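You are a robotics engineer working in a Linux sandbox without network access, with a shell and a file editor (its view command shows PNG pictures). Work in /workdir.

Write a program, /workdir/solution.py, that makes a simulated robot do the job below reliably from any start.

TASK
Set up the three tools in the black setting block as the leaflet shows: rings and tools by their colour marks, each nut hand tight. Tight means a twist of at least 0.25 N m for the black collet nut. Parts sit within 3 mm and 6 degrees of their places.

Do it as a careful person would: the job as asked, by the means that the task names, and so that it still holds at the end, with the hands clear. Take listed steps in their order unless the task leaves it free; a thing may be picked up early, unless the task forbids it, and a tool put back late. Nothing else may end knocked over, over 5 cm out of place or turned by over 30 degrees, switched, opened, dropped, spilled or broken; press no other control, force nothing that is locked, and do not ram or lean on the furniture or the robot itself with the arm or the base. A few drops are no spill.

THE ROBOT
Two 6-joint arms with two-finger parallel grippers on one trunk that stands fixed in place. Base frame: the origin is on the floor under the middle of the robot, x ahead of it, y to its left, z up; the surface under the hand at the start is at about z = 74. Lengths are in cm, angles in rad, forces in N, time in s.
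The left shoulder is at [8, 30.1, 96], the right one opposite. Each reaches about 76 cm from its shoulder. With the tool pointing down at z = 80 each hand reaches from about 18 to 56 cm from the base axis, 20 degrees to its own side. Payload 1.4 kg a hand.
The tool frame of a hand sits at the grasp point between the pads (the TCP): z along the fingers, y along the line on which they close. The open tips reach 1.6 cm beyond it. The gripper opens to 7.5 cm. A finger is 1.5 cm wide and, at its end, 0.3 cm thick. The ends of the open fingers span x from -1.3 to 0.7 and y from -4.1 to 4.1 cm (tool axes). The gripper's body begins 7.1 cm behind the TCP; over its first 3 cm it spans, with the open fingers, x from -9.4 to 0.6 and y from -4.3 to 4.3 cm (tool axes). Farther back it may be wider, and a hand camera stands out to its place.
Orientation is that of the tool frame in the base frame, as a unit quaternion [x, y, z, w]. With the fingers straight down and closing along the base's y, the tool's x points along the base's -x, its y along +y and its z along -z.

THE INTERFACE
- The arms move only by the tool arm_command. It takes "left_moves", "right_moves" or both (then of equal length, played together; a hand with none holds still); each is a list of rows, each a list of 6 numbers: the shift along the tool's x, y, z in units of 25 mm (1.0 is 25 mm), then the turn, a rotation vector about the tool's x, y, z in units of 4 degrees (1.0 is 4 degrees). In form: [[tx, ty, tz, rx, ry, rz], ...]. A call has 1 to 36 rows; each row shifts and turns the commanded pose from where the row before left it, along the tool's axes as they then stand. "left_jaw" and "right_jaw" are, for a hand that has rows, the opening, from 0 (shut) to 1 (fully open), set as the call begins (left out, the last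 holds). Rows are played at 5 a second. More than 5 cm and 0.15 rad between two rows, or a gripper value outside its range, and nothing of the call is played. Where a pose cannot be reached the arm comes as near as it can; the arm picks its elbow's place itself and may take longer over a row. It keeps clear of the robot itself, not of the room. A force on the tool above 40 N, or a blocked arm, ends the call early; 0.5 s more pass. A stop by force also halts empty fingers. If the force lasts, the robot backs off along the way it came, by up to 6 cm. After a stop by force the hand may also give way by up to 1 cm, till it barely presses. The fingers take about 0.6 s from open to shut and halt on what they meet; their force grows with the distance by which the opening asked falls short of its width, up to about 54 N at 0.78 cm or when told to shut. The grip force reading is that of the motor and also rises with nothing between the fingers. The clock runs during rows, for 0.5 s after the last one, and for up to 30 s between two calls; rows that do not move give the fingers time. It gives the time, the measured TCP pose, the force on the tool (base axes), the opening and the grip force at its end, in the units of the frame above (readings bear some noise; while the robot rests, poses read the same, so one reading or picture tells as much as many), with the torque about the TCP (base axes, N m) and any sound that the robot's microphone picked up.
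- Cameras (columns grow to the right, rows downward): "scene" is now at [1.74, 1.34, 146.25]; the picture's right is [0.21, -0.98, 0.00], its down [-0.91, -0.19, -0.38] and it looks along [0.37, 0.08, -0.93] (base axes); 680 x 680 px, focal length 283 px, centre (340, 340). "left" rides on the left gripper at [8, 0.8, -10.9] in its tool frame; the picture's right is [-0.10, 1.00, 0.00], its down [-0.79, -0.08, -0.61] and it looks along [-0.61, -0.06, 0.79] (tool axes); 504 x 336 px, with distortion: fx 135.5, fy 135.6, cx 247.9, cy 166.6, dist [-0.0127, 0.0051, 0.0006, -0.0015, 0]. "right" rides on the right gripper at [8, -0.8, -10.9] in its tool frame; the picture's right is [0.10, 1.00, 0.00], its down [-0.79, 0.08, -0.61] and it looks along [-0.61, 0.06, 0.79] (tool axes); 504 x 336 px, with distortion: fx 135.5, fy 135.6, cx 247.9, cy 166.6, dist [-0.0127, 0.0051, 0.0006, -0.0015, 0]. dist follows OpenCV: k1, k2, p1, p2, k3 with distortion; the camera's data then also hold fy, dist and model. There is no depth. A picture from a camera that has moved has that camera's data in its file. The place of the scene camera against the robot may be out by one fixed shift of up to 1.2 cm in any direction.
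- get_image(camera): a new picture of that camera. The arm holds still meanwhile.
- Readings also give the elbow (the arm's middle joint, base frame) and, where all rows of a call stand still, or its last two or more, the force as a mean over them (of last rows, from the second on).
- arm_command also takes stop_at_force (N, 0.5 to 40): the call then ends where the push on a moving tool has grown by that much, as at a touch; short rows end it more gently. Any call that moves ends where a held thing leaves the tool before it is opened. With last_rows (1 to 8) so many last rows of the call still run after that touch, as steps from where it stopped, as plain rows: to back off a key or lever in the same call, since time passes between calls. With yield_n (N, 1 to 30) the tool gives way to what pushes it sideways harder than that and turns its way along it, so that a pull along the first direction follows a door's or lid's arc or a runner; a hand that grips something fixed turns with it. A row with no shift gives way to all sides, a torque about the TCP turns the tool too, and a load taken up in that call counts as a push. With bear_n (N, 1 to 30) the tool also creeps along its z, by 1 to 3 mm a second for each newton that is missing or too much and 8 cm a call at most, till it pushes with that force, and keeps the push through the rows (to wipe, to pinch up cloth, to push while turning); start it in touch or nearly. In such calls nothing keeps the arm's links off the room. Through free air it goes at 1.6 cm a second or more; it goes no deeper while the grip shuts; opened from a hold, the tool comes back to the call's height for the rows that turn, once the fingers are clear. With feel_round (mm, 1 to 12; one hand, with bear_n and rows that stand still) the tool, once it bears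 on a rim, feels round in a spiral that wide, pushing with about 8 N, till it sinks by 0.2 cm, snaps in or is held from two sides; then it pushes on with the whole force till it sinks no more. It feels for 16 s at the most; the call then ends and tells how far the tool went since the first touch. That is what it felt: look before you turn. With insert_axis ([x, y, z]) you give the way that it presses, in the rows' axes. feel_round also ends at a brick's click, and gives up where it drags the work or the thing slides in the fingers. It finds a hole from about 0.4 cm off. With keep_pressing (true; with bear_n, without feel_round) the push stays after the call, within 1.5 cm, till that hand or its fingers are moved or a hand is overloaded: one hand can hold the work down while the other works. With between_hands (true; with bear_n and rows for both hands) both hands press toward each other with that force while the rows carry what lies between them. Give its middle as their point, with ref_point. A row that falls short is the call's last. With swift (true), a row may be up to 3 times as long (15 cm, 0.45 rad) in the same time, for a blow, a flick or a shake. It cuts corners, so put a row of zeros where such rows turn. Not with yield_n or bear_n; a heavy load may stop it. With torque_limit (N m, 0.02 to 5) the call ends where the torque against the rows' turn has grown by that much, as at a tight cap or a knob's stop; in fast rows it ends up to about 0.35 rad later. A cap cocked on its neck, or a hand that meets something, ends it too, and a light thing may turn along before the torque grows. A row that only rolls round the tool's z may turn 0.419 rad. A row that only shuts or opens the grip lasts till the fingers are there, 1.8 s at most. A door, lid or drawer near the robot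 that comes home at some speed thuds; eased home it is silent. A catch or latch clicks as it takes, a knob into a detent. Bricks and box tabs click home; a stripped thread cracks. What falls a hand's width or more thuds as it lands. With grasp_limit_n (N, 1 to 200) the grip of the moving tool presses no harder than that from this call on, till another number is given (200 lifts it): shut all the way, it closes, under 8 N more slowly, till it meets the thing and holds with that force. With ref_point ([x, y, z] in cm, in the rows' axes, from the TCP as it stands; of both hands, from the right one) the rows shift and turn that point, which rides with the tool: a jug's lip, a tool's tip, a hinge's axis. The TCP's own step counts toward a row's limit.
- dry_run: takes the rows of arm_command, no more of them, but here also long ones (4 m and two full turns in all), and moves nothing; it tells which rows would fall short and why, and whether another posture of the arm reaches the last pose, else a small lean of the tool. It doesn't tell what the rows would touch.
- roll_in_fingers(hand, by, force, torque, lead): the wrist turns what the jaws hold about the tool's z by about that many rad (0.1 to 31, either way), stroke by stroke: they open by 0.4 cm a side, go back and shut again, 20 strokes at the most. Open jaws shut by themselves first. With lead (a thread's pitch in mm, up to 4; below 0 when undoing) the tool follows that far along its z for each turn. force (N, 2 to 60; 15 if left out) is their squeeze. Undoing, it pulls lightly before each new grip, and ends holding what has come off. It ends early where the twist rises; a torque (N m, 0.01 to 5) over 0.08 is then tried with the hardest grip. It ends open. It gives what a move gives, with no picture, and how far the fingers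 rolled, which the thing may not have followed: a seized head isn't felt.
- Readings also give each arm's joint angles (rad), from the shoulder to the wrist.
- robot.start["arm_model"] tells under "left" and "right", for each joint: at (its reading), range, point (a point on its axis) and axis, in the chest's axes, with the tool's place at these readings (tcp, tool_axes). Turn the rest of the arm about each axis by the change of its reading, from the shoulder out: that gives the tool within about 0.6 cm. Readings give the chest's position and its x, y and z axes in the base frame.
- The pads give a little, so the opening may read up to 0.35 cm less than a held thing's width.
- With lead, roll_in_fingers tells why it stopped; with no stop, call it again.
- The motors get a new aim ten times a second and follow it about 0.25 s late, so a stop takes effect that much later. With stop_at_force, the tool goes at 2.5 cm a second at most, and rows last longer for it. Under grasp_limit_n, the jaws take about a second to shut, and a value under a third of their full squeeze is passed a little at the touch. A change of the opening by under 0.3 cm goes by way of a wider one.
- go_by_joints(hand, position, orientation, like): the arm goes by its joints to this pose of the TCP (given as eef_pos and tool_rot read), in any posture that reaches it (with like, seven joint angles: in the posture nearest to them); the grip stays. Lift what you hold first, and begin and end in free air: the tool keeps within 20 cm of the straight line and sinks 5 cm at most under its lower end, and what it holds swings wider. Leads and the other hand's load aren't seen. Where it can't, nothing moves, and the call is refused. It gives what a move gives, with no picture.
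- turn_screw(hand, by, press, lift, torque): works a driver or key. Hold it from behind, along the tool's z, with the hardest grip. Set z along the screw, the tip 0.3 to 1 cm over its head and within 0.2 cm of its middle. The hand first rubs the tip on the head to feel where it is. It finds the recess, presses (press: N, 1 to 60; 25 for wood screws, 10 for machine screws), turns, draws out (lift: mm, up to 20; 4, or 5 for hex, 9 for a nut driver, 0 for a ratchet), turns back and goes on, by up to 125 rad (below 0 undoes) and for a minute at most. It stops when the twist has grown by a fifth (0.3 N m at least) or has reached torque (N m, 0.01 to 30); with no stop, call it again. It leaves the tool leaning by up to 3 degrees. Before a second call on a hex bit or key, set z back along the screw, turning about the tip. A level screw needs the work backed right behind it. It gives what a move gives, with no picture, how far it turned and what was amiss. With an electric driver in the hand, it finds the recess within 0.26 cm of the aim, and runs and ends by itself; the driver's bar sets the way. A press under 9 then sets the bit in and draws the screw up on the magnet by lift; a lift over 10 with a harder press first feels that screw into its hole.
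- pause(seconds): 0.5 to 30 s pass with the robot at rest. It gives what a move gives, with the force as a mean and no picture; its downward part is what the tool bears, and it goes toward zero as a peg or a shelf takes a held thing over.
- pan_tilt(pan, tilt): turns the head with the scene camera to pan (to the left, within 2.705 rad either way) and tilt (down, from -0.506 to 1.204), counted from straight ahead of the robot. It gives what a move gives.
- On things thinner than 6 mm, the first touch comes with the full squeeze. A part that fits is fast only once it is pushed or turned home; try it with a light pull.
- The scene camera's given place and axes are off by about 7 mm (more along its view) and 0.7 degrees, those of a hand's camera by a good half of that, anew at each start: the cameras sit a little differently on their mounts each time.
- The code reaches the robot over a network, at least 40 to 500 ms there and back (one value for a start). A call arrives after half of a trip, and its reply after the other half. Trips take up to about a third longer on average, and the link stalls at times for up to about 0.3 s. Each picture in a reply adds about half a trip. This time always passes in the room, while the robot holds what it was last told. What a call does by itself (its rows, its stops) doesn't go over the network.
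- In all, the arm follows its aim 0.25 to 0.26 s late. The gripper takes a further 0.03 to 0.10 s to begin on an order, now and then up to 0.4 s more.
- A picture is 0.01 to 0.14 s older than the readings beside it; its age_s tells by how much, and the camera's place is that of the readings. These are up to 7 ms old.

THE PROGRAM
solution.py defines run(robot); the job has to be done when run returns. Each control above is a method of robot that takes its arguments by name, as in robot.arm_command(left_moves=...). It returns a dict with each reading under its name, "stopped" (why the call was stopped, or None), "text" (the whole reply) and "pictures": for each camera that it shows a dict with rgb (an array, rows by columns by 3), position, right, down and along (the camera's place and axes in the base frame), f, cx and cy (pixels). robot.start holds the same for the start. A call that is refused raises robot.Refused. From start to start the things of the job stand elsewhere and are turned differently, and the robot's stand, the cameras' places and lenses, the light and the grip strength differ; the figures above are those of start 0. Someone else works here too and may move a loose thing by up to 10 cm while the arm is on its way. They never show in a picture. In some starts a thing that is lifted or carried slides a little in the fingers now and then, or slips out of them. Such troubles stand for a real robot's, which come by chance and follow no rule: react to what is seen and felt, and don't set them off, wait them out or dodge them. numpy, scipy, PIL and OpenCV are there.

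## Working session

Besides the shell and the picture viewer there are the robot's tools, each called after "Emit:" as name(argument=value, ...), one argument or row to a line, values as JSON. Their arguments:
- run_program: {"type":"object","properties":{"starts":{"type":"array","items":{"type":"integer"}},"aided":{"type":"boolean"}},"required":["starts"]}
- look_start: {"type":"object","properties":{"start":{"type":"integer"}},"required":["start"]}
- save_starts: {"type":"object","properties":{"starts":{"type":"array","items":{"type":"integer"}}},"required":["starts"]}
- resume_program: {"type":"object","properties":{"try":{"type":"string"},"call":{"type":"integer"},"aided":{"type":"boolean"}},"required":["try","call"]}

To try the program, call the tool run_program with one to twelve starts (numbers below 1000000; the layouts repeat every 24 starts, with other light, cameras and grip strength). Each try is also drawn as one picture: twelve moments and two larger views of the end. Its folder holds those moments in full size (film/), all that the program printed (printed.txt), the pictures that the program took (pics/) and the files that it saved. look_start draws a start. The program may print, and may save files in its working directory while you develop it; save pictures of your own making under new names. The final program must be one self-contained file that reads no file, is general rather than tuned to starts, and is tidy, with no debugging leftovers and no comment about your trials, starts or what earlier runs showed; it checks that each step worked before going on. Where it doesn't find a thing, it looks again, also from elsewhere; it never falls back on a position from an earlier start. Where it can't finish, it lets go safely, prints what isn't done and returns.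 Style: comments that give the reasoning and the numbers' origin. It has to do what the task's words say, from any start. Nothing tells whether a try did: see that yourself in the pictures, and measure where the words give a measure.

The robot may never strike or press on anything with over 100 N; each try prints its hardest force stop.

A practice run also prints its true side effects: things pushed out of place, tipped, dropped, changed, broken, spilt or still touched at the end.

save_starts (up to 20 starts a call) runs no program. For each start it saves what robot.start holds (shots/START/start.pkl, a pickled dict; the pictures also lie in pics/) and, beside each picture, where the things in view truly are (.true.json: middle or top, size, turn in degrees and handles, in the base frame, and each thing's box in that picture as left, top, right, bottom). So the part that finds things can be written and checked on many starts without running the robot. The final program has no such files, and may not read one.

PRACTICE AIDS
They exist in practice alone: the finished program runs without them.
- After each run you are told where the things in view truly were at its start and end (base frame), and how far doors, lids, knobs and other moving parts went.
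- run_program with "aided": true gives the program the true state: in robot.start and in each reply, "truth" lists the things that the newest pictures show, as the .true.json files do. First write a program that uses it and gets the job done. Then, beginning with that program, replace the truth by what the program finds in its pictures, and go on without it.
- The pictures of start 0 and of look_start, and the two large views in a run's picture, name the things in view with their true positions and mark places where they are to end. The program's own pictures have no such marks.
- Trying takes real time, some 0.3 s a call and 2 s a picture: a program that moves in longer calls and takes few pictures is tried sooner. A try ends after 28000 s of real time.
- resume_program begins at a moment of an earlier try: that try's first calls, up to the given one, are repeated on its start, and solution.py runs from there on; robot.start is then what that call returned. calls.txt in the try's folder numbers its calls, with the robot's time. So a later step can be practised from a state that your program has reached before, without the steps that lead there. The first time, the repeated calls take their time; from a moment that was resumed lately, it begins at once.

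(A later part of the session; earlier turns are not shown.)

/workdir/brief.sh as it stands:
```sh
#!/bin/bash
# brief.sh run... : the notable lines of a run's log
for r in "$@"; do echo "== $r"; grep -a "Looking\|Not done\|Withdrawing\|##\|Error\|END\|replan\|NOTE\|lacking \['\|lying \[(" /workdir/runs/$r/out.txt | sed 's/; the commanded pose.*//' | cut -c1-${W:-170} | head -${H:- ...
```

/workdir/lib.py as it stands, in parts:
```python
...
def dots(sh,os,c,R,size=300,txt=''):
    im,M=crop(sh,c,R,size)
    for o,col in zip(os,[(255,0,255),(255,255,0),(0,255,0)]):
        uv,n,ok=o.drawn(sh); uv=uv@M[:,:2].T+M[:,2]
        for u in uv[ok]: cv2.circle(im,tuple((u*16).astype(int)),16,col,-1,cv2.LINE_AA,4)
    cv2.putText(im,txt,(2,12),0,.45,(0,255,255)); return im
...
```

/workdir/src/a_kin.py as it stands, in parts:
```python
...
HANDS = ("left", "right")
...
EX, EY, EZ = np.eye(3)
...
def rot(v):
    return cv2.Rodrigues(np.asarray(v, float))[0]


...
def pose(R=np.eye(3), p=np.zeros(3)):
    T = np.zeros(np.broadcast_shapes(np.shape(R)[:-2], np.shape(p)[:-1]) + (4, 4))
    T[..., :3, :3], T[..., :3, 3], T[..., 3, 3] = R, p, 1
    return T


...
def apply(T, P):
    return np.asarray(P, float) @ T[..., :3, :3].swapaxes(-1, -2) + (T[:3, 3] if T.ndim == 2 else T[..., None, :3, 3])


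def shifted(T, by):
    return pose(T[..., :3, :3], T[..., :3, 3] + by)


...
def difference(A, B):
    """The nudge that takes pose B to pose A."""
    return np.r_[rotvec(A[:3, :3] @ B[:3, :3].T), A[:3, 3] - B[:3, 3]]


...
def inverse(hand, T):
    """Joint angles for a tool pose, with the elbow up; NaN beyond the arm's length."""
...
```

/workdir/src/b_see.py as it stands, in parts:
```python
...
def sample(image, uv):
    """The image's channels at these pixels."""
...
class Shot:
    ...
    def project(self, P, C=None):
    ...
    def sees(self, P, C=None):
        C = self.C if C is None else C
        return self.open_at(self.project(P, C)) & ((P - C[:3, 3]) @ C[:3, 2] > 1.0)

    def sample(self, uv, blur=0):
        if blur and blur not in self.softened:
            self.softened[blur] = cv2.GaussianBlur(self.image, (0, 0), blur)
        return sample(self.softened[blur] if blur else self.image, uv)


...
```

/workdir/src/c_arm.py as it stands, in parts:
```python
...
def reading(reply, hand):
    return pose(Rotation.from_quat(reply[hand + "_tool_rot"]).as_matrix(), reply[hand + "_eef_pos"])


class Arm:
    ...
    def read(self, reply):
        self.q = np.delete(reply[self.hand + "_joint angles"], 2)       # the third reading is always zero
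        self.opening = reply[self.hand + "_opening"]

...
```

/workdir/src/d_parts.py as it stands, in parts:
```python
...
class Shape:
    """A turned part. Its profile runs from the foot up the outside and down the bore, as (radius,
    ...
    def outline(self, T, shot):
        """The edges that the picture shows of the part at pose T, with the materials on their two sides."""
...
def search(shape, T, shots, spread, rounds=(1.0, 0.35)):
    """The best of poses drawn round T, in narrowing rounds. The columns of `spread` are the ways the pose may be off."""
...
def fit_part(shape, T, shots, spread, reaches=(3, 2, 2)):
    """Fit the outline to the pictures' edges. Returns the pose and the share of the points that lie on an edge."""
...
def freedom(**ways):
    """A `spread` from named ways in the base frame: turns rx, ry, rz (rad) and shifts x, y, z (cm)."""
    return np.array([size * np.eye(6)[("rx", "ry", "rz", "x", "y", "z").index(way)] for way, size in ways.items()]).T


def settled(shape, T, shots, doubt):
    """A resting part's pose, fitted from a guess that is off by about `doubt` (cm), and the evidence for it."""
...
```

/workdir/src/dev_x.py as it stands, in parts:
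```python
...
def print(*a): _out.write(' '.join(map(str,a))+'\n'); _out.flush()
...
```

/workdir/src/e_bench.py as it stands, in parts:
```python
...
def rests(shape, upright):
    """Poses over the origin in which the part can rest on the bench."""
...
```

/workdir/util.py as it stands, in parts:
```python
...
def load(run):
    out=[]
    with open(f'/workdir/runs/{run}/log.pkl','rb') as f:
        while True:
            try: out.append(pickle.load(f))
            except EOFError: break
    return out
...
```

```bash
cd /workdir && ls runs | tail -22 | tr '\n' ' '; H=7 W=150 ./brief.sh $(ls runs | grep ^023); cat lib.py | head -60
```

```text
020_start48 020_start49 020_start50 020_start51 020_start52 020_start53 020_start55 020_start56 021_start55 022_start0 023_start72 023_start73 023_start77 023_start79 023_start80 023_start84 023_start88 023_start94 025_start100 025_start102 025_start105 025_start98 == 023_start72
 300  644.7   ## stopped in row 16 (left hand): the torque grew by the amount asked
 372  845.1   ## stopped in row 4 (left hand): the torque grew by the amount asked
 438 1030.5   ## stopped in row 14 (left hand): the torque grew by the amount asked
 562 1243.8 END cpu 25 mem 365
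== 023_start73
 260  596.9   ## stopped in row 15 (left hand): the torque grew by the amount asked
 324  785.3   ## stopped in row 15 (left hand): the torque grew by the amount asked
 396  993.0   ## stopped in row 15 (left hand): the torque grew by the amount asked
 519 1229.2 END cpu 23 mem 357
== 023_start77
Looking again: stopped in row 7 (left hand): the held thing left the tool
  55   93.8 SURVEY origin [53.6  4.4 74. ] lacking [] lying [('countersink', array([ 51.71, -51.51,  74.55]))] cpu 15 mem 357
 319  703.0   ## stopped in row 14 (left hand): the torque grew by the amount asked
 388  899.8   ## stopped in row 17 (left hand): the torque grew by the amount asked
 458 1105.3   ## stopped in row 5 (right hand): the torque grew by the amount asked
Looking again: the countersink isn't where it was seen
 537 1240.2 SURVEY origin [53.6  4.4 74. ] lacking [] lying [('countersink', array([58.56,  8.25, 74.55]))] cpu 32 mem 357
== 023_start79
Looking again: stopped in row 8 (left hand): the held thing left the tool
  53   83.4 SURVEY origin [58.4  5.  74. ] lacking [] lying [('collet chuck', array([ 38.43, -40.11,  76.65]))] cpu 17 mem 365
 107  204.6   NOTE lower failed
 123  235.0   NOTE lower failed
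Looking again: the collet chuck doesn't go home
Looking again: stopped in row 9 (left hand): the arm was blocked
Looking again: stopped in row 8 (left hand): the arm was blocked
== 023_start80
 133  294.4   NOTE lower failed
 173  381.3   NOTE lower failed
 308  755.4   ## stopped in row 17 (right hand): the torque grew by the amount asked
 377  965.4   ## stopped in row 16 (right hand): the torque grew by the amount asked
Looking again: the collet nut isn't where it was seen
 468 1213.6   ## stopped in row 20 (right hand): the torque grew by the amount asked
 593 1471.9 END cpu 29 mem 362
== 023_start84
Looking again: the spring collet isn't where it was seen
Looking again: the spring collet isn't where it was seen
Looking again: the spring collet isn't where it was seen
Looking again: the spring collet isn't where it was seen
Looking again: the spring collet isn't where it was seen
Looking again: the spring collet isn't where it was seen
Looking again: the spring collet isn't where it was seen
== 023_start88
Looking again: the spring collet isn't where it was seen
Looking again: the spring collet isn't in the red place
 264  536.2   NOTE standing spring collet dz -0.22 score 0.41
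 319  720.6   ## stopped in row 6 (right hand): the torque grew by the amount asked
 388  924.0   ## stopped in row 18 (left hand): the torque grew by the amount asked
 453 1132.5   ## stopped in row 15 (right hand): the torque grew by the amount asked
 575 1344.1 END cpu 30 mem 359
== 023_start94
Looking again: stopped in row 12 (right hand): the arm was blocked
 311  685.2   ## stopped in row 14 (right hand): the torque grew by the amount asked
 373  869.1   ## stopped in row 16 (right hand): the torque grew by the amount asked
 435 1071.2   ## stopped in row 16 (left hand): the torque grew by the amount asked
 519 1234.8   NOTE lower failed
 587 1346.5 END cpu 27 mem 373
from util import *
for _f in sorted(glob.glob('/workdir/src/[b-h]_*.py')): exec(compile(open(_f).read(),_f,'exec'))
def pic(s):
    d=dict(s); d['rgb']=s['bgr'][...,::-1]; return d
def mkshot(s): return Shot(pic(s))
def view(sh,Z=3): return cv2.resize(gam(np.clip(sh.image[...,::-1]*110,0,255)),None,fx=Z,fy=Z,interpolation=cv2.INTER_CUBIC)
def show(sh,o,C=None,Z=3,col=(255,0,255),im=None):
    if im is None: im=view(sh,Z)
    uv,n,ok=o.drawn(sh,C); t=n[:,::-1]*[-1,1]*.6
    for u,t in zip(uv[ok],t[ok]): draw(im,np.array([u-t,u+t]),Z,col)
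    return im
def truth_of(st):
    T={}
    for c in('scene','left','right'):
        d=json.load(open(f'/workdir/shots/{st%24}/pics/000_{c}.true.json'))
        for t in (d if isinstance(d,list) else d['things']): T[(t['name'],tuple(t['centre']))]=t
    return list(T.values())
def snap(o): return np.array([49.5+5*round((o[0]-49.5)/5),3.9+5*round((o[1]-3.9)/5),74.])
def cal(st):
    L=pickle.load(open(f'/workdir/tmp/cal{st}.pkl','rb'))
    for sh in L[1:]: sh.image=sh.image.astype('f4'); sh.materials=None
    return L[0],L[1:]
def sideview(sh,c,R=5,z0=-2.5,z1=13,K=28):
    d=np.r_[np.array(c[:2])-sh.C[:2,3],0]; d/=np.linalg.norm(d); t=np.cross(d,EZ)
    u,z=np.meshgrid(np.arange(-R,R,1/K),np.arange(z1,z0,-1/K)); P=np.r_[c[:2],74]+u[...,None]*t+z[...,None]*EZ
    uv=sh.project(P).astype('f4'); im=gam(np.clip(cv2.remap(sh.image,uv,None,cv2.INTER_CUBIC)[...,::-1]*110,0,255))
    return np.ascontiguousarray(im),t
def recal(run,upto=10**9):
    """calibrated shots of a logged run (re-fitted offline)"""
    S=shots(run); start=dict(load(run)[0][3]); start['pictures']={s['cam']:pic(s) for s in S[:3]}
    sc=mkshot(S[3]); sc.balance(); origin=snap(find_block(sc)); arms={h:Arm(h,start) for h in HANDS}; out=[]
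    for s in S[4:6]:
        a=arms[s['cam']]; a.read(s['last']); sh=mkshot(s); sh.image/=np.median(sh.image)
        a.mount=nudged(a.mount,fit_camera(sh,hand_outline(a.hand,a.opening),a.mount,np.diag([.005]*3+[.45]*3)**2)[0])
    for s in S[6:]:
        if s['cam']=='scene' or s['n']>upto: continue
        a=arms[s['cam']]; q0=a.q; a.read(s['last']); a.way=np.clip(a.way+(a.q-q0)/.002,-1,1)
        sh=mkshot(s); sh.C,prior=a.camera(); hide(sh,[apply(a.true(),P) for P in hand_pieces(a.opening)]); sh.balance()
        x,cov,share=fit_camera(sh,bench_outline(origin,sh.C[:3,3]),sh.C,prior)
        wide=np.linalg.inv(np.linalg.inv(cov)-.96*np.linalg.inv(prior)); a.learn(nudged(sh.C,wide@np.linalg.solve(cov,x)),wide); sh.C=a.camera()[0]
        sh.truth=s['truth']; sh.n=s['n']; sh.T=a.true(); sh.softened={}; out.append(sh)
    return origin,out
NAMES={'bare collet chuck':'collet chuck','black collet nut':'collet nut',**{c+' marker ring':c+' ring' for c in COLOURS}}
def shape_of(t):
    n=NAMES.get(t['name'],t['name']); return next((s for s in SHAPES if s.name==n),None)
def pose_of(t): return pose(rz(np.radians(t['yaw'])),[t['centre'][0],t['centre'][1],t['foot_top_z'][0]])
def crop(sh,c,R,size=300):
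    uv=sh.project(c); k=max(np.linalg.norm(sh.project(c+R*sh.C[:3,i])-uv) for i in (0,1)); Z=size/2/k
    M=np.array([[-Z,0,size/2+Z*uv[0]],[0,-Z,size/2+Z*uv[1]]]) if sh.dist is not None else np.array([[Z,0,size/2-Z*uv[0]],[0,Z,size/2-Z*uv[1]]])
    return gam(np.clip(cv2.warpAffine(sh.image[...,::-1].copy(),M,(size,size),flags=cv2.INTER_CUBIC)*110,0,255)),M
def overlay(sh,o,c,R,size=300,txt=''):
    im,M=crop(sh,c,R,size); uv,n,ok=o.drawn(sh); uv=uv@M[:,:2].T+M[:,2]; n=n@M[:,:2].T/abs(M[0,0])
    for u,nn,m in zip(uv[ok],n[ok],o.inner[ok]): cv2.circle(im,tuple((u*16).astype(int)),20,[(255,255,0),(255,0,255),(0,255,0),(0,128,255),(255,255,255),(255,0,0),(0,0,255)][m],-1,cv2.LINE_AA,4)
    cv2.putText(im,txt,(2,12),0,.45,(0,255,255)); return im
def looks(run):
    """the program's own looks: calibrated shots with T, hold, held, truth (in the program's frame)"""
    notes={n:k for n,name,k,r in load(run) if name=='note' and 'C' in k}; out=[]
    for s in shots(run):
        if s['n'] in notes and s['cam']!='scene':
            k=notes[s['n']]; sh=mkshot(s); sh.C=k['C']; sh.T=k['T']; sh.hide(apply(k['T'],P) for P in hand_pieces(k['opening'])); sh.balance()
```

```bash
cd /workdir && grep -an -B7 -A6 "was blocked" runs/023_start94/out.txt | sed 's/  */ /g; s/\[ /[/g' | cut -c1-190 | head -24; echo; grep -a -B12 "lower failed" runs/023_start94/out.txt | sed 's/  */ /g; s/\[ /[/g' | cut -c1-150 | head -16; sed -n 60,90p lib.py | cut -c1-220
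```

```text
9- 37 67.0 down cmd -0.10 foot [-0.1 -0.11 -0.06] F [2.1 -1.5 -2.9] true-est [-0.03 0.09 0.17] tilt 1/0 dyaw -0
10- 40 71.2 PUT true-est [-0.1 -0. 0.01] tilt 0/0 dyaw 0
11- 41 71.2 standing collet chuck dz -0.02 score 0.37
12- 41 71.2 FETCH collet chuck [29.87 27.87 74. ] right lean 45 head 72 cost 0.2 -> green
13- 46 90.2 seen score 0.42 moved [-0.07 -0.13 0. ] true-est [0.1 0.16 0.01] tilt 0/0 dyaw 2
14- 47 92.6 at grasp [0.12 0.11 0.37]
15- 48 94.6 crept 1 [-0.01 -0.05 -0.29]
16:Looking again: stopped in row 12 (right hand): the arm was blocked; the commanded pose is now the measured one
17- 52 102.0 WITHDRAW stops so far: 1 [('bare collet chuck', [30.7, 26.0, 79.2], 9)]
18- 56 109.0 inhand score 0.64 d [0.03 0.09 -0.07] swing -0.7 true-est [0.06 0.18 -0.13] tilt 1/0 dyaw 2
19- 61 121.1 crept 4 [0.04 -0.18 -0.33]
20- 62 123.2 down cmd -0.10 foot [0.06 0.09 0.36] F [0.2 0. -6. ] true-est [0.05 0.09 -0.15] tilt 1/0 dyaw 1
21- 65 127.4 PUT true-est [-0. -0.14 0.01] tilt 0/0 dyaw 1
22- 69 138.8 locate share 0.89 [-0.63 -0.6 1.25] [0.18 -0.07 0.53]

 508 1212.6 down cmd 2.30 foot [0.3 -0.31 3.07] F [0.4 -0.1 2.1] true-est [-0.13 0.07 0.18] tilt 3/1
 509 1214.4 down cmd -0.10 foot [0.7 -0.81 1.69] F [-3.3 3. 4.4] true-est [-0.25 0.29 0.26] tilt 8/3
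 510 1215.7 down cmd -0.50 foot [0.78 -0.88 1.73] F [-2.3 2.1 5.2] true-est [-0.31 0.34 0.22] tilt 8/3
 511 1217.3 down cmd -0.50 foot [0.72 -0.64 1.68] F [3.5 -2.7 0.4] true-est [-0.28 0.14 0.28] tilt 6/4
 512 1219.5 down cmd -0.50 foot [1.42 -1.48 1.79] F [-5.6 5.4 2.6] true-est [-0.43 0.44 0.26] tilt 11/3
 513 1221.7 down cmd -0.50 foot [0.75 -0.6 1.55] F [1.6 -4. 0.4] true-est [-0.41 0.09 0.31] tilt 6/3
 514 1223.9 down cmd -0.50 foot [0.77 -0.98 1.64] F [-3.6 4.7 1.9] true-est [-0.28 0.38 0.32] tilt 7/3
 515 1226.1 down cmd -0.50 foot [0.93 -0.66 1.54] F [-3.7 0.2 1.7] true-est [-0.42 0.09 0.31] tilt 7/3
 516 1228.3 down cmd -0.50 foot [0.63 -0.86 1.63] F [1.8 -0.8 0.7] true-est [-0.2 0.32 0.23] tilt 6/4
 517 1230.5 down cmd -0.50 foot [1.22 -1.17 1.65] F [-5.6 3. 2.9] true-est [-0.4 0.3 0.31] tilt 9/3
 518 1232.7 down cmd -0.50 foot [0.59 -0.75 1.57] F [3.5 -1.9 -0.1] true-est [-0.28 0.24 0.19] tilt 5/4
 519 1234.8 down cmd 5.40 foot [0.01 -0.08 5.38] F [-1. -0.1 -3.4] true-est [-0.22 0.06 0.07] tilt 5/0
 519 1234.8 NOTE lower failed
            k=notes[s['n']]; sh=mkshot(s); sh.C=k['C']; sh.T=k['T']; sh.hide(apply(k['T'],P) for P in hand_pieces(k['opening'])); sh.balance()
            sh.k=k; sh.n=s['n']; sh.off=snap(k['origin'])-k['origin']; sh.truth=s['truth']; sh.run=run; sh.q=s['q']; out.append(sh)
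    return out
def true_pose(sh,shape,T):
    c=apply(T,shape.height/2*EZ); t=min((t for t in sh.truth if shape_of(t) is shape),key=lambda t:np.linalg.norm(t['centre']-sh.off-c))
    return pose(rz(np.radians(t['yaw'])),t['centre']-sh.off-shape.height/2*EZ),t
def dots(sh,os,c,R,size=300,txt=''):
    im,M=crop(sh,c,R,size)
    for o,col in zip(os,[(255,0,255),(255,255,0),(0,255,0)]):
        uv,n,ok=o.drawn(sh); uv=uv@M[:,:2].T+M[:,2]
        for u in uv[ok]: cv2.circle(im,tuple((u*16).astype(int)),16,col,-1,cv2.LINE_AA,4)
    cv2.putText(im,txt,(2,12),0,.45,(0,255,255)); return im
SH={s.name:s for s in SHAPES}
```

```bash
cd /workdir && cat > t45.py <<'E'
import sys
exec(open('lib.py').read())
np.set_printoptions(precision=1,suppress=True,linewidth=200)
R=[]
for run in sorted(os.listdir('runs')):
    if run[:3] not in('023','025'): continue
    aim={};ok={}
    for n,name,k,r in load(run):
        if name=='start':
            for h in HANDS: aim[h]=reading(r,h)
        if name=='note' and 'arms' in k:
            for h,d in k['arms'].items(): aim[h]=d['aim']
        if name=='go_by_joints': aim[k['hand']]=pose(Rotation.from_quat(k['orientation']).as_matrix(),k['position'])
        if name=='arm_command':
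            for h in HANDS:
                if h+'_moves' not in k: continue
                for row in np.array(k[h+'_moves']): aim[h]=aim[h]@pose(rot(np.radians(4*row[3:])),2.5*row[:3])
                d=difference(aim[h],reading(r,h)); a=np.degrees(np.linalg.norm(d[:3])); st=r['stopped'] or ''
                if a>9.5 and (not st or 'blocked' in st) and abs(r[h+'_opening']-3.9)<.15:
                    R.append((a,np.linalg.norm(d[3:]),run,n,'BLOCKED' if st else '',np.degrees(inverse(h,aim[h])-np.delete(r[h+'_joint angles'],2))))
R.sort(key=lambda r:-r[0]); print(len(R))
for r in R[:26]: print('%.1f deg %.1f cm'%r[:2],*r[2:])
E
python3 t45.py
```

```text
30
17.9 deg 11.7 cm 023_start94 50 BLOCKED [-0.3 -5.4 -3.3 -9.2 -0.   0.3]
12.1 deg 7.9 cm 023_start79 82  [-0.2 -3.  -2.2 -6.7  0.7  0.5]
11.2 deg 7.7 cm 025_start98 109  [-0.  -4.  -3.  -4.1 -0.4  0.2]
10.8 deg 7.0 cm 023_start79 181  [ 0.  -2.8 -2.4 -5.5  0.7  0.2]
10.8 deg 7.5 cm 023_start94 54  [-0.2 -3.9 -2.  -4.9 -0.6 -0.4]
10.8 deg 6.2 cm 023_start79 182  [ 0.3 -2.8 -0.8 -6.8 -1.8 -0.4]
10.7 deg 7.1 cm 023_start94 55  [ 0.2 -3.9 -1.  -5.9  0.1  0.3]
10.6 deg 7.2 cm 023_start94 95  [ 0.2 -3.9 -1.4 -5.3 -0.2  0.3]
10.4 deg 6.6 cm 023_start79 193  [-0.3 -3.2 -1.6 -5.3 -1.7 -0.4]
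10.3 deg 6.5 cm 023_start79 107  [ 0.2 -4.1 -1.  -5.6 -2.1  1. ]
10.3 deg 6.5 cm 023_start79 108  [ 0.2 -4.1 -1.  -5.6 -2.1  1. ]
10.2 deg 6.6 cm 023_start94 62  [ 0.3 -2.9 -1.3 -5.8 -0.1 -0.4]
10.1 deg 6.5 cm 023_start79 183  [ 0.2 -2.9 -1.8 -5.5 -0.9  0.4]
10.1 deg 7.0 cm 023_start88 74  [-0.1 -4.1 -2.5 -3.4 -0.2  0.1]
10.1 deg 6.4 cm 023_start94 61  [ 0.3 -2.8 -1.3 -5.9  0.2  0.3]
10.0 deg 6.3 cm 023_start79 189  [ 0.4 -2.3 -2.2 -5.5 -0.8  0.2]
10.0 deg 6.1 cm 023_start94 57  [ 0.2 -2.6 -1.1 -6.3  0.  -0.5]
9.9 deg 6.5 cm 023_start94 58  [ 0.1 -2.4 -2.1 -5.5  0.   0.4]
9.7 deg 6.3 cm 023_start94 59  [ 0.1 -2.8 -1.2 -5.7  0.3  0.5]
9.7 deg 6.7 cm 023_start79 62  [-0.3 -3.4 -2.  -4.5  0.5 -0.4]
9.7 deg 6.1 cm 023_start88 33  [ 0.2 -3.4 -2.  -4.1  2.   0.3]
9.7 deg 6.3 cm 023_start94 60  [ 0.2 -2.6 -1.6 -5.5  0.3  0.5]
9.7 deg 5.8 cm 023_start80 73  [ 0.2 -2.9 -1.4 -5.3  2.1  0.4]
9.7 deg 6.2 cm 023_start88 83  [ 0.  -3.6 -1.4 -4.7  1.   0.1]
9.6 deg 6.2 cm 023_start73 51  [-0.2 -3.6 -2.  -3.8  1.3  0.3]
9.6 deg 5.9 cm 023_start79 185  [ 0.2 -2.2 -1.8 -5.5 -2.   0.2]
```

```bash
cd /workdir && cat > t46.py <<'E'
import sys,time
exec(open('lib.py').read())
np.set_printoptions(precision=2,suppress=True,linewidth=200)
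D=pickle.load(open('tmp/top.pkl','rb')); ims=[]
for idx,(run,S,tr,origin,fixed,off) in enumerate(D):
    L=[t for t in tr if t['tilt']>10]
    print(idx,run,[(t['name'].split()[-1],t['centre'],t['tilt'],t['yaw']) for t in L if idx%2==0 or 0])
    for t in L:
        if 'chuck' in t['name'] and t['centre'][2]>70 and t['tilt']>60:
            if idx%2==0: print('   ',t)
            c=np.array(t['centre'])-off
            for s in S: s.image=s.image.astype('f4')
            N=sorted((s for s in S if s.sees(c[None])[0]),key=lambda s:np.linalg.norm(c-s.C[:3,3])/s.focal[0])[:3]
            for sh in N: ims.append(dots(sh,[],c,7.5,230,'%d'%idx))
ims=ims[:24]; ims+=[ims[0]*0]*(-len(ims)%6); cv2.imwrite('tmp/a.png',np.vstack([np.hstack(ims[i:i+6]) for i in range(0,len(ims),6)]))
E
python3 t46.py | cut -c1-420
```

```text
0 025_start98 [('collet', [63.3, -51.5, 75.1], 82, -39.0), ('chuck', [53.8, 23.8, 77.1], 90, -88.0), ('collet', [38.7, -43.7, 75.1], 82, 128.0), ('finder', [62.4, -33.7, 74.9], 87, 29.0)]
    {'name': 'bare collet chuck', 'centre': [53.8, 23.8, 77.1], 'size': [6.3, 5.3, 9.8], 'yaw': -88.0, 'tilt': 90, 'foot_top_z': [73.0, 81.2]}
1 025_start98 []
2 025_start100 [('chuck', [-29.7, 35.1, 3.1], 90, -67.0), ('chuck', [58.7, 26.3, 76.6], 90, 147.0), ('collet', [55.1, -26.7, 75.7], 180, 41.0), ('collet', [31.9, -2.7, 75.1], 82, 47.0)]
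    {'name': 'bare collet chuck', 'centre': [58.7, 26.3, 76.6], 'size': [6.3, 5.3, 9.8], 'yaw': 147.0, 'tilt': 90, 'foot_top_z': [74.0, 79.3]}
3 025_start100 []
4 025_start102 [('chuck', [29.9, 42.0, 2.6], 90, 130.0), ('collet', [34.4, 12.3, 75.7], 180, 12.0), ('drill', [73.1, -14.3, 74.6], 90, -128.0), ('chuck', [44.0, 38.2, 77.1], 90, 72.0), ('collet', [34.8, 1.1, 75.1], 82, 21.0), ('finder', [70.0, -9.1, 76.1], 108, -81.0)]
    {'name': 'bare collet chuck', 'centre': [44.0, 38.2, 77.1], 'size': [6.3, 5.3, 9.8], 'yaw': 72.0, 'tilt': 90, 'foot_top_z': [73.1, 81.1]}
5 025_start102 []
6 025_start105 [('chuck', [44.8, 17.4, 77.1], 90, 83.0), ('drill', [68.9, -44.8, 74.6], 90, -140.0), ('collet', [43.2, -23.2, 75.1], 82, -145.0), ('chuck', [49.2, 10.7, 76.6], 90, -98.0), ('collet', [35.1, -45.3, 75.1], 82, -70.0), ('finder', [67.0, -44.8, 74.9], 87, -124.0)]
    {'name': 'bare collet chuck', 'centre': [44.8, 17.4, 77.1], 'size': [6.3, 5.3, 9.8], 'yaw': 83.0, 'tilt': 90, 'foot_top_z': [73.6, 80.6]}
    {'name': 'bare collet chuck', 'centre': [49.2, 10.7, 76.6], 'size': [6.3, 5.3, 9.8], 'yaw': -98.0, 'tilt': 90, 'foot_top_z': [74.0, 79.3]}
7 025_start105 []
8 023_start77 [('countersink', [63.6, 6.8, 75.0], 84, -175.0)]
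9 023_start79 []
```

View /workdir/tmp/a.png

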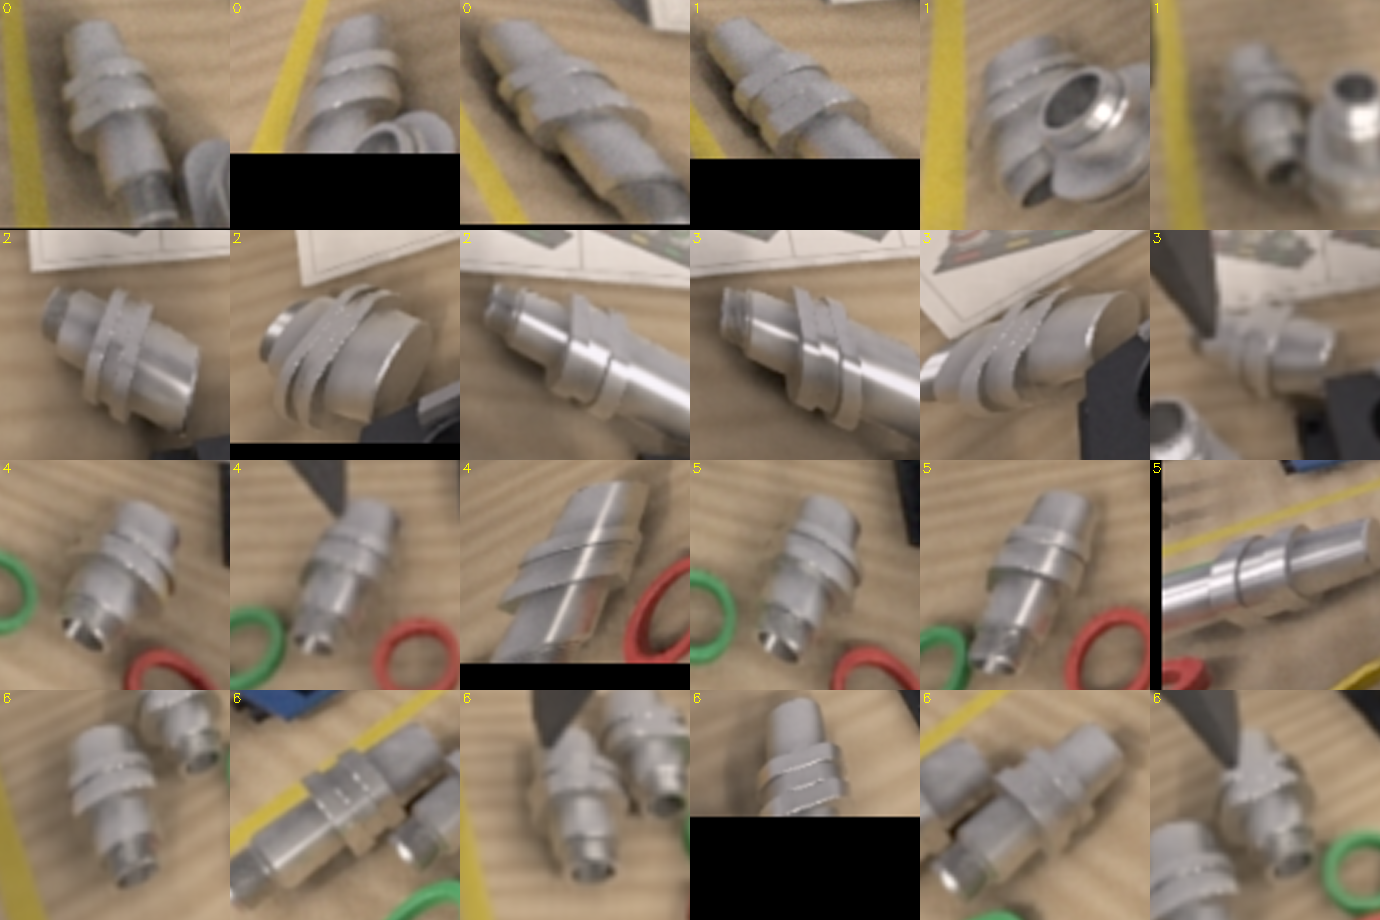

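```bash
cd /workdir && cat > t47.py <<'E'
import sys,time
exec(open('lib.py').read())
np.set_printoptions(precision=2,suppress=True,linewidth=200)
D=pickle.load(open('tmp/top.pkl','rb')); ims=[]
PROF=[(0, 0, "mirror"), (2.2, 0, "mirror"), (2.3, 3.2, "mirror"), (3.12, 3.2, "mirror"), (3.15, 5.75, "grey"),
           (2.0, 5.8, "mirror"), (2.0, 8.1, "grey"), (1.57, 8.1, "grey"), (1.55, 9.75, "grey"), (1.22, 9.78, "dark"),
           (0.9, 7.4, "dark"), (0, 7.4, "dark")]
C=Shape("collet chuck","chuck",PROF,4.0, 6.05, 1.0, (4.0,), (2.9, 90), 0.16, 6.6, 200)
for idx in map(int,sys.argv[1:]):
    run,S,tr,origin,fixed,off=D[idx]
    for s in S: s.image=s.image.astype('f4'); s.materials=None; s.softened={}
    for t in tr:
        if 'chuck' in t['name'] and t['centre'][2]>70 and t['tilt']>60:
            c=np.array(t['centre'])-off
            N=sorted((s for s in S if s.sees(c[None])[0]),key=lambda s:np.linalg.norm(c-s.C[:3,3])/s.focal[0])[:5]
            R=[search(C,shifted(T,c*(1,1,0)),N,freedom(x=.3,y=.3,rz=.12),(1,)) for T in rests(C,False)]
            k=int(np.argmax([r[1] for r in R])); out=[]
            for j in (k,(k+8)%16):
                U,sc=settled(C,R[j][0],N,.45); out.append((U,sc))
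            print(idx,t['centre'][2],['%.2f head %.0f d %s'%(sc,np.degrees(np.arctan2(U[1,2],U[0,2])),(apply(U,4.9*EZ)-c)[:2]) for U,sc in out])
            for sh in N[:2]:
                for U,sc in out[:1]: ims.append(dots(sh,[C.outline(U,sh)[0]],c,7.5,330,'%d'%idx))
    for s in S: s.materials=None; s.image=None
ims=ims[:12]; ims+=[ims[0]*0]*(-len(ims)%4); cv2.imwrite('tmp/a.png',np.vstack([np.hstack(ims[i:i+4]) for i in range(0,len(ims),4)]))
E
python3 t47.py 0 2 4 6 1 3 5 7
```

```text
0 77.1 ['0.30 head -178 d [ 0.08 -0.15]', '0.26 head -1 d [ 0.9 -0.2]']
2 76.6 ['0.29 head 56 d [-0.2   0.02]', '0.19 head -129 d [-0.34  0.06]']
4 77.1 ['0.35 head 161 d [0.04 0.08]', '0.32 head -22 d [ 0.86 -0.31]']
6 77.1 ['0.33 head 169 d [ 0.09 -0.29]', '0.29 head -16 d [ 0.84 -0.62]']
6 76.6 ['0.44 head 172 d [-0.12 -0.07]', '0.36 head -11 d [ 0.29 -0.09]']
1 77.1 ['0.29 head -176 d [ 0.01 -0.11]', '0.28 head 3 d [0.87 0.01]']
3 76.6 ['0.25 head 58 d [-0.1   0.04]', '0.17 head -129 d [-0.42  0.08]']
5 77.1 ['0.35 head 161 d [0.03 0.02]', '0.29 head -21 d [ 0.83 -0.4 ]']
7 77.1 ['0.37 head 172 d [ 0.03 -0.11]', '0.29 head -15 d [ 0.85 -0.57]']
7 76.6 ['0.36 head 171 d [-0.12 -0.11]', '0.33 head -6 d [ 0.3  -0.07]']
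```

View /workdir/tmp/a.png

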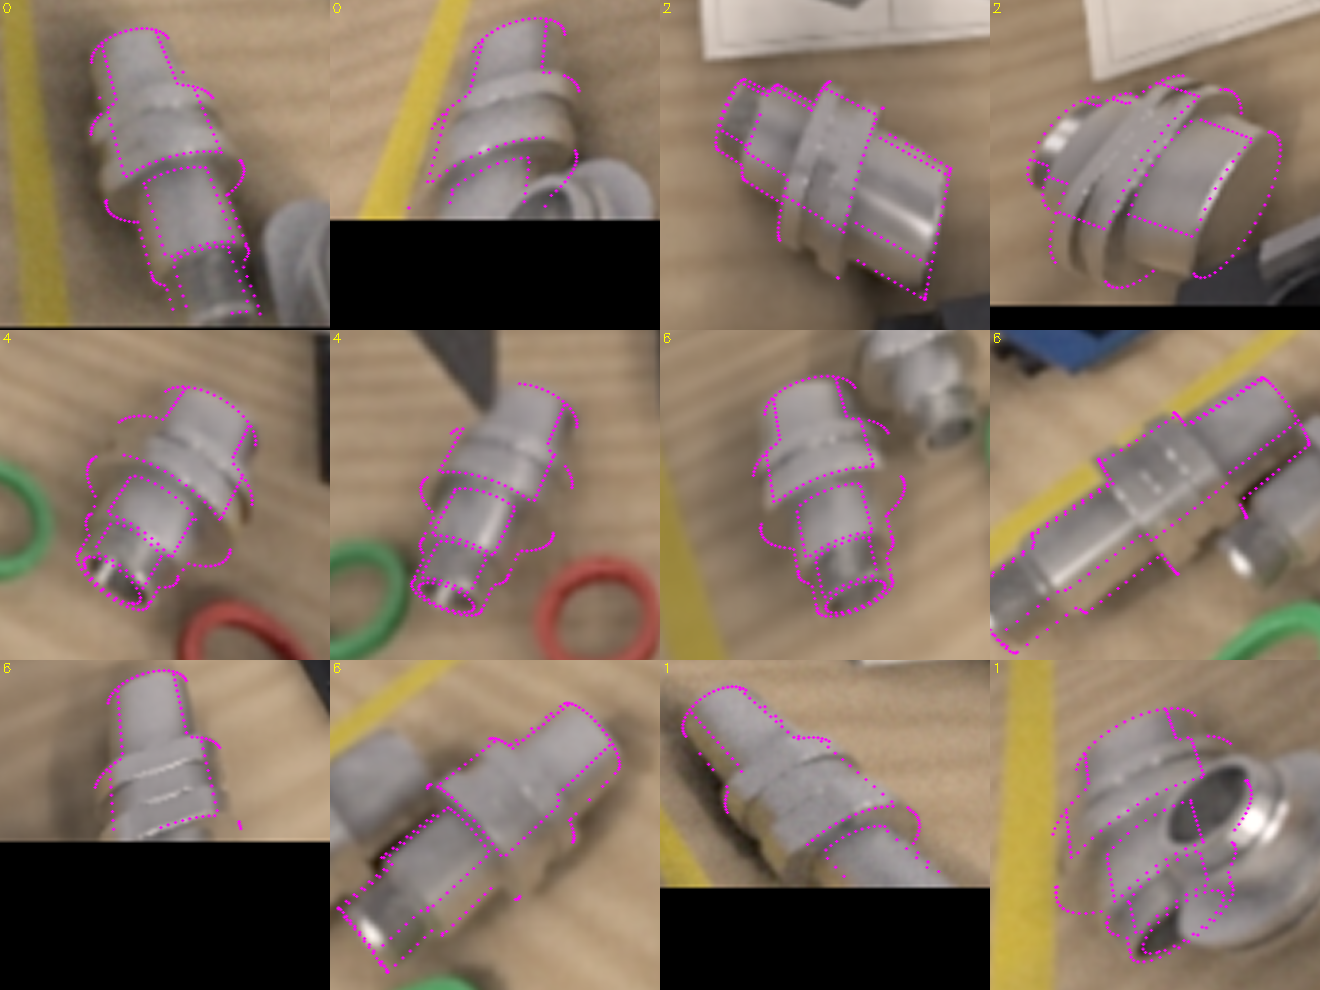

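```bash
cd /workdir && python3 - <<'E'
s=open('t47.py').read()
s=s.replace("""            print(idx,t['centre'][2],""","""            def light(U,z):
                return np.median([np.log(sh.sample(sh.project(P))[:,2]+.06).mean() for sh in N for P in [apply(U,np.c_[0*z,0*z,z])+EZ*(1.5 if z[0]>5 else 2.1)] if sh.sees(P).all()] or [0])
            print('   share',['%.2f'%fit_part(C,U,N,freedom(x=.2,y=.2,rz=.05))[1] for U,_ in out],'light nose-foot',['%.2f'%(light(U,np.linspace(8.3,9.2,5))-light(U,np.linspace(.6,1.5,5))) for U,_ in out],end=' ')
            print(idx,t['centre'][2],""")
s=s.replace("['%.2f head %.0f d %s'%(sc,np.degrees(np.arctan2(U[1,2],U[0,2])),(apply(U,4.9*EZ)-c)[:2]) for U,sc in out]","['%.2f'%sc for U,sc in out]")
open('t47.py','w').write(s)
E
python3 t47.py 0 2 4 6 1 3 5 7
```

```text
   share ['0.54', '0.42'] light nose-foot ['-0.40', '0.11'] 0 77.1 ['0.30', '0.26']
   share ['0.55', '0.36'] light nose-foot ['-0.19', '0.14'] 2 76.6 ['0.29', '0.19']
   share ['0.61', '0.37'] light nose-foot ['-0.35', '0.16'] 4 77.1 ['0.35', '0.32']
   share ['0.51', '0.35'] light nose-foot ['-0.23', '0.07'] 6 77.1 ['0.33', '0.29']
   share ['0.56', '0.44'] light nose-foot ['-0.01', '0.06'] 6 76.6 ['0.44', '0.36']
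   share ['0.48', '0.42'] light nose-foot ['-0.18', '0.05'] 1 77.1 ['0.29', '0.28']
   share ['0.49', '0.34'] light nose-foot ['-0.01', '0.20'] 3 76.6 ['0.25', '0.17']
   share ['0.58', '0.39'] light nose-foot ['-0.43', '0.08'] 5 77.1 ['0.35', '0.29']
   share ['0.53', '0.33'] light nose-foot ['-0.55', '0.05'] 7 77.1 ['0.37', '0.29']
   share ['0.49', '0.38'] light nose-foot ['-0.26', '0.31'] 7 76.6 ['0.36', '0.33']
```

```bash
cd /workdir && grep -av "crept\|down cmd\|locate" runs/023_start79/out.txt | sed 's/  */ /g; s/\[ /[/g' | cut -c1-200 | head -34; echo; grep -av "crept\|down cmd\|locate" runs/023_start77/out.txt | sed 's/  */ /g; s/\[ /[/g' | cut -c1-200 | head -12
```

```text
 23 29.1 SURVEY origin [58.4 5. 74. ] lacking [] lying [] cpu 9 mem 365
 23 29.1 FETCH collet chuck [55.06 31.43 74. ] left lean 25 head 29 cost 0.1 -> red
 27 46.5 seen score 0.56 moved [0.06 -0.11 0. ] true-est [-0.02 0.18 0.01] tilt 0/0 dyaw -1
 28 49.0 at grasp [0.1 -0.11 0.11]
Looking again: stopped in row 8 (left hand): the held thing left the tool; the commanded pose is now the measured one
 32 55.4 WITHDRAW head pan, tilt: [0.0, 1.0] [('bare collet chuck', [46.8, 30.2, 77.1], 90)]
 53 83.4 SURVEY origin [58.4 5. 74. ] lacking [] lying [('collet chuck', array([38.43, -40.11, 76.65]))] cpu 17 mem 365
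 53 83.4 FETCH collet chuck [68.63 32.18 74. ] left lean 42 head 15 cost 0.2 -> yellow
 57 103.1 seen score 0.50 moved [0.22 -0.03 0. ] true-est [-0.15 0.15 0.01] tilt 0/0 dyaw 2
 58 105.5 at grasp [0.08 -0.04 0.48]
 62 115.0 lifted op 3.93 true-est [-0.25 0.12 -0.31] tilt 1/1 dyaw 2
 65 121.4 inhand score 1.05 d [0.04 -0.05 -0.16] swing -0.4 true-est [0.05 -0.06 0.05] tilt 1/0 dyaw 2
 73 134.4 PUT true-est [-0.1 0. 0.01] tilt 0/0 dyaw 2
 74 134.4 standing collet chuck dz -0.14 score 0.48
 74 134.4 FETCH collet chuck [73.43 43.33 74. ] left lean 57 head 25 cost 0.7 -> red
 77 142.0 seen score 0.32 moved [-0.05 -0.19 0. ] true-est [0.12 0.35 0.01] tilt 0/0 dyaw 5
 78 144.2 at grasp [-0.19 0.24 -0.1 ]
 82 153.8 lifted op 3.97 true-est [0.07 0.31 -0.6 ] tilt 2/1 dyaw 5
 85 161.3 inhand score 0.55 d [-0.08 0.15 0.85] swing 1.2 true-est [0.19 -0.37 -1.02] tilt 0/1 dyaw 5
 107 204.6 NOTE lower failed
 110 208.6 inhand score 0.60 d [-0.03 0.05 0.35] swing 1.0 true-est [-0.32 0.53 -1.43] tilt 2/1 dyaw 13
 123 235.0 NOTE lower failed
Looking again: the collet chuck doesn't go home
 123 235.0 WITHDRAW head pan, tilt: [0.0, 1.0] [('bare collet chuck', [46.8, 30.2, 77.1], 90)]
 126 244.0 inhand score 0.58 d [0.02 0.01 -0.12] swing -0.3 true-est [-2.08 -0.45 -2.08] tilt 3/0 dyaw 7
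Looking again: stopped in row 9 (left hand): the arm was blocked; the commanded pose is now the measured one
 142 274.0 WITHDRAW stops so far: 1 [('bare collet chuck', [46.8, 30.2, 77.1], 90)]
Looking again: stopped in row 8 (left hand): the arm was blocked; the commanded pose is now the measured one
 145 278.3 WITHDRAW stops so far: 2 [('bare collet chuck', [46.8, 30.2, 77.1], 90)]
Looking again: stopped in row 8 (left hand): the arm was blocked; the commanded pose is now the measured one
 148 282.6 WITHDRAW stops so far: 3 [('bare collet chuck', [46.8, 30.2, 77.1], 90)]
 153 291.1 PUT true-est [-2.89 -0.71 -4.95] tilt 0/0 dyaw 5
 174 319.4 SURVEY origin [58.4 5. 74. ] lacking [] lying [('collet chuck', array([41.71, 30.26, 76.65]))] cpu 28 mem 365
 174 319.4 FETCH collet chuck [70.39 42.01 74. ] left lean 48 head 23 cost 0.3 -> green

 23 30.7 SURVEY origin [53.6 4.4 74. ] lacking [] lying [] cpu 8 mem 357
 23 30.7 FETCH countersink [60.09 7.97 74. ] left lean 33 head -10 cost 5.1 -> [42.8 16.2]
 27 49.8 seen score 0.63 moved [-0.02 -0.07 0. ] true-est [0.04 0. 0.05] tilt 0/0
 28 52.0 at grasp [0.03 -0. 0.32]
Looking again: stopped in row 7 (left hand): the held thing left the tool; the commanded pose is now the measured one
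 34 62.9 WITHDRAW head pan, tilt: [0.0, 0.998] [('countersink', [63.6, 6.8, 75.0], 84)]
 55 93.8 SURVEY origin [53.6 4.4 74. ] lacking [] lying [('countersink', array([51.71, -51.51, 74.55]))] cpu 15 mem 357
 55 93.8 FETCH collet chuck [55.19 27.98 74. ] left lean 25 head -25 cost 0.1 -> yellow
 59 111.5 seen score 0.54 moved [0.01 -0. 0. ] true-est [-0. 0.03 0.01] tilt 0/0 dyaw 1
 60 114.0 at grasp [-0.08 0.01 0.01]
 62 118.4 lifted op 3.94 true-est [0.04 0.07 -0.15] tilt 2/2 dyaw 1
 65 124.3 inhand score 1.05 d [0.09 -0. -0. ] swing -0.6 true-est [0.11 -0.06 0. ] tilt 1/1 dyaw 1
```

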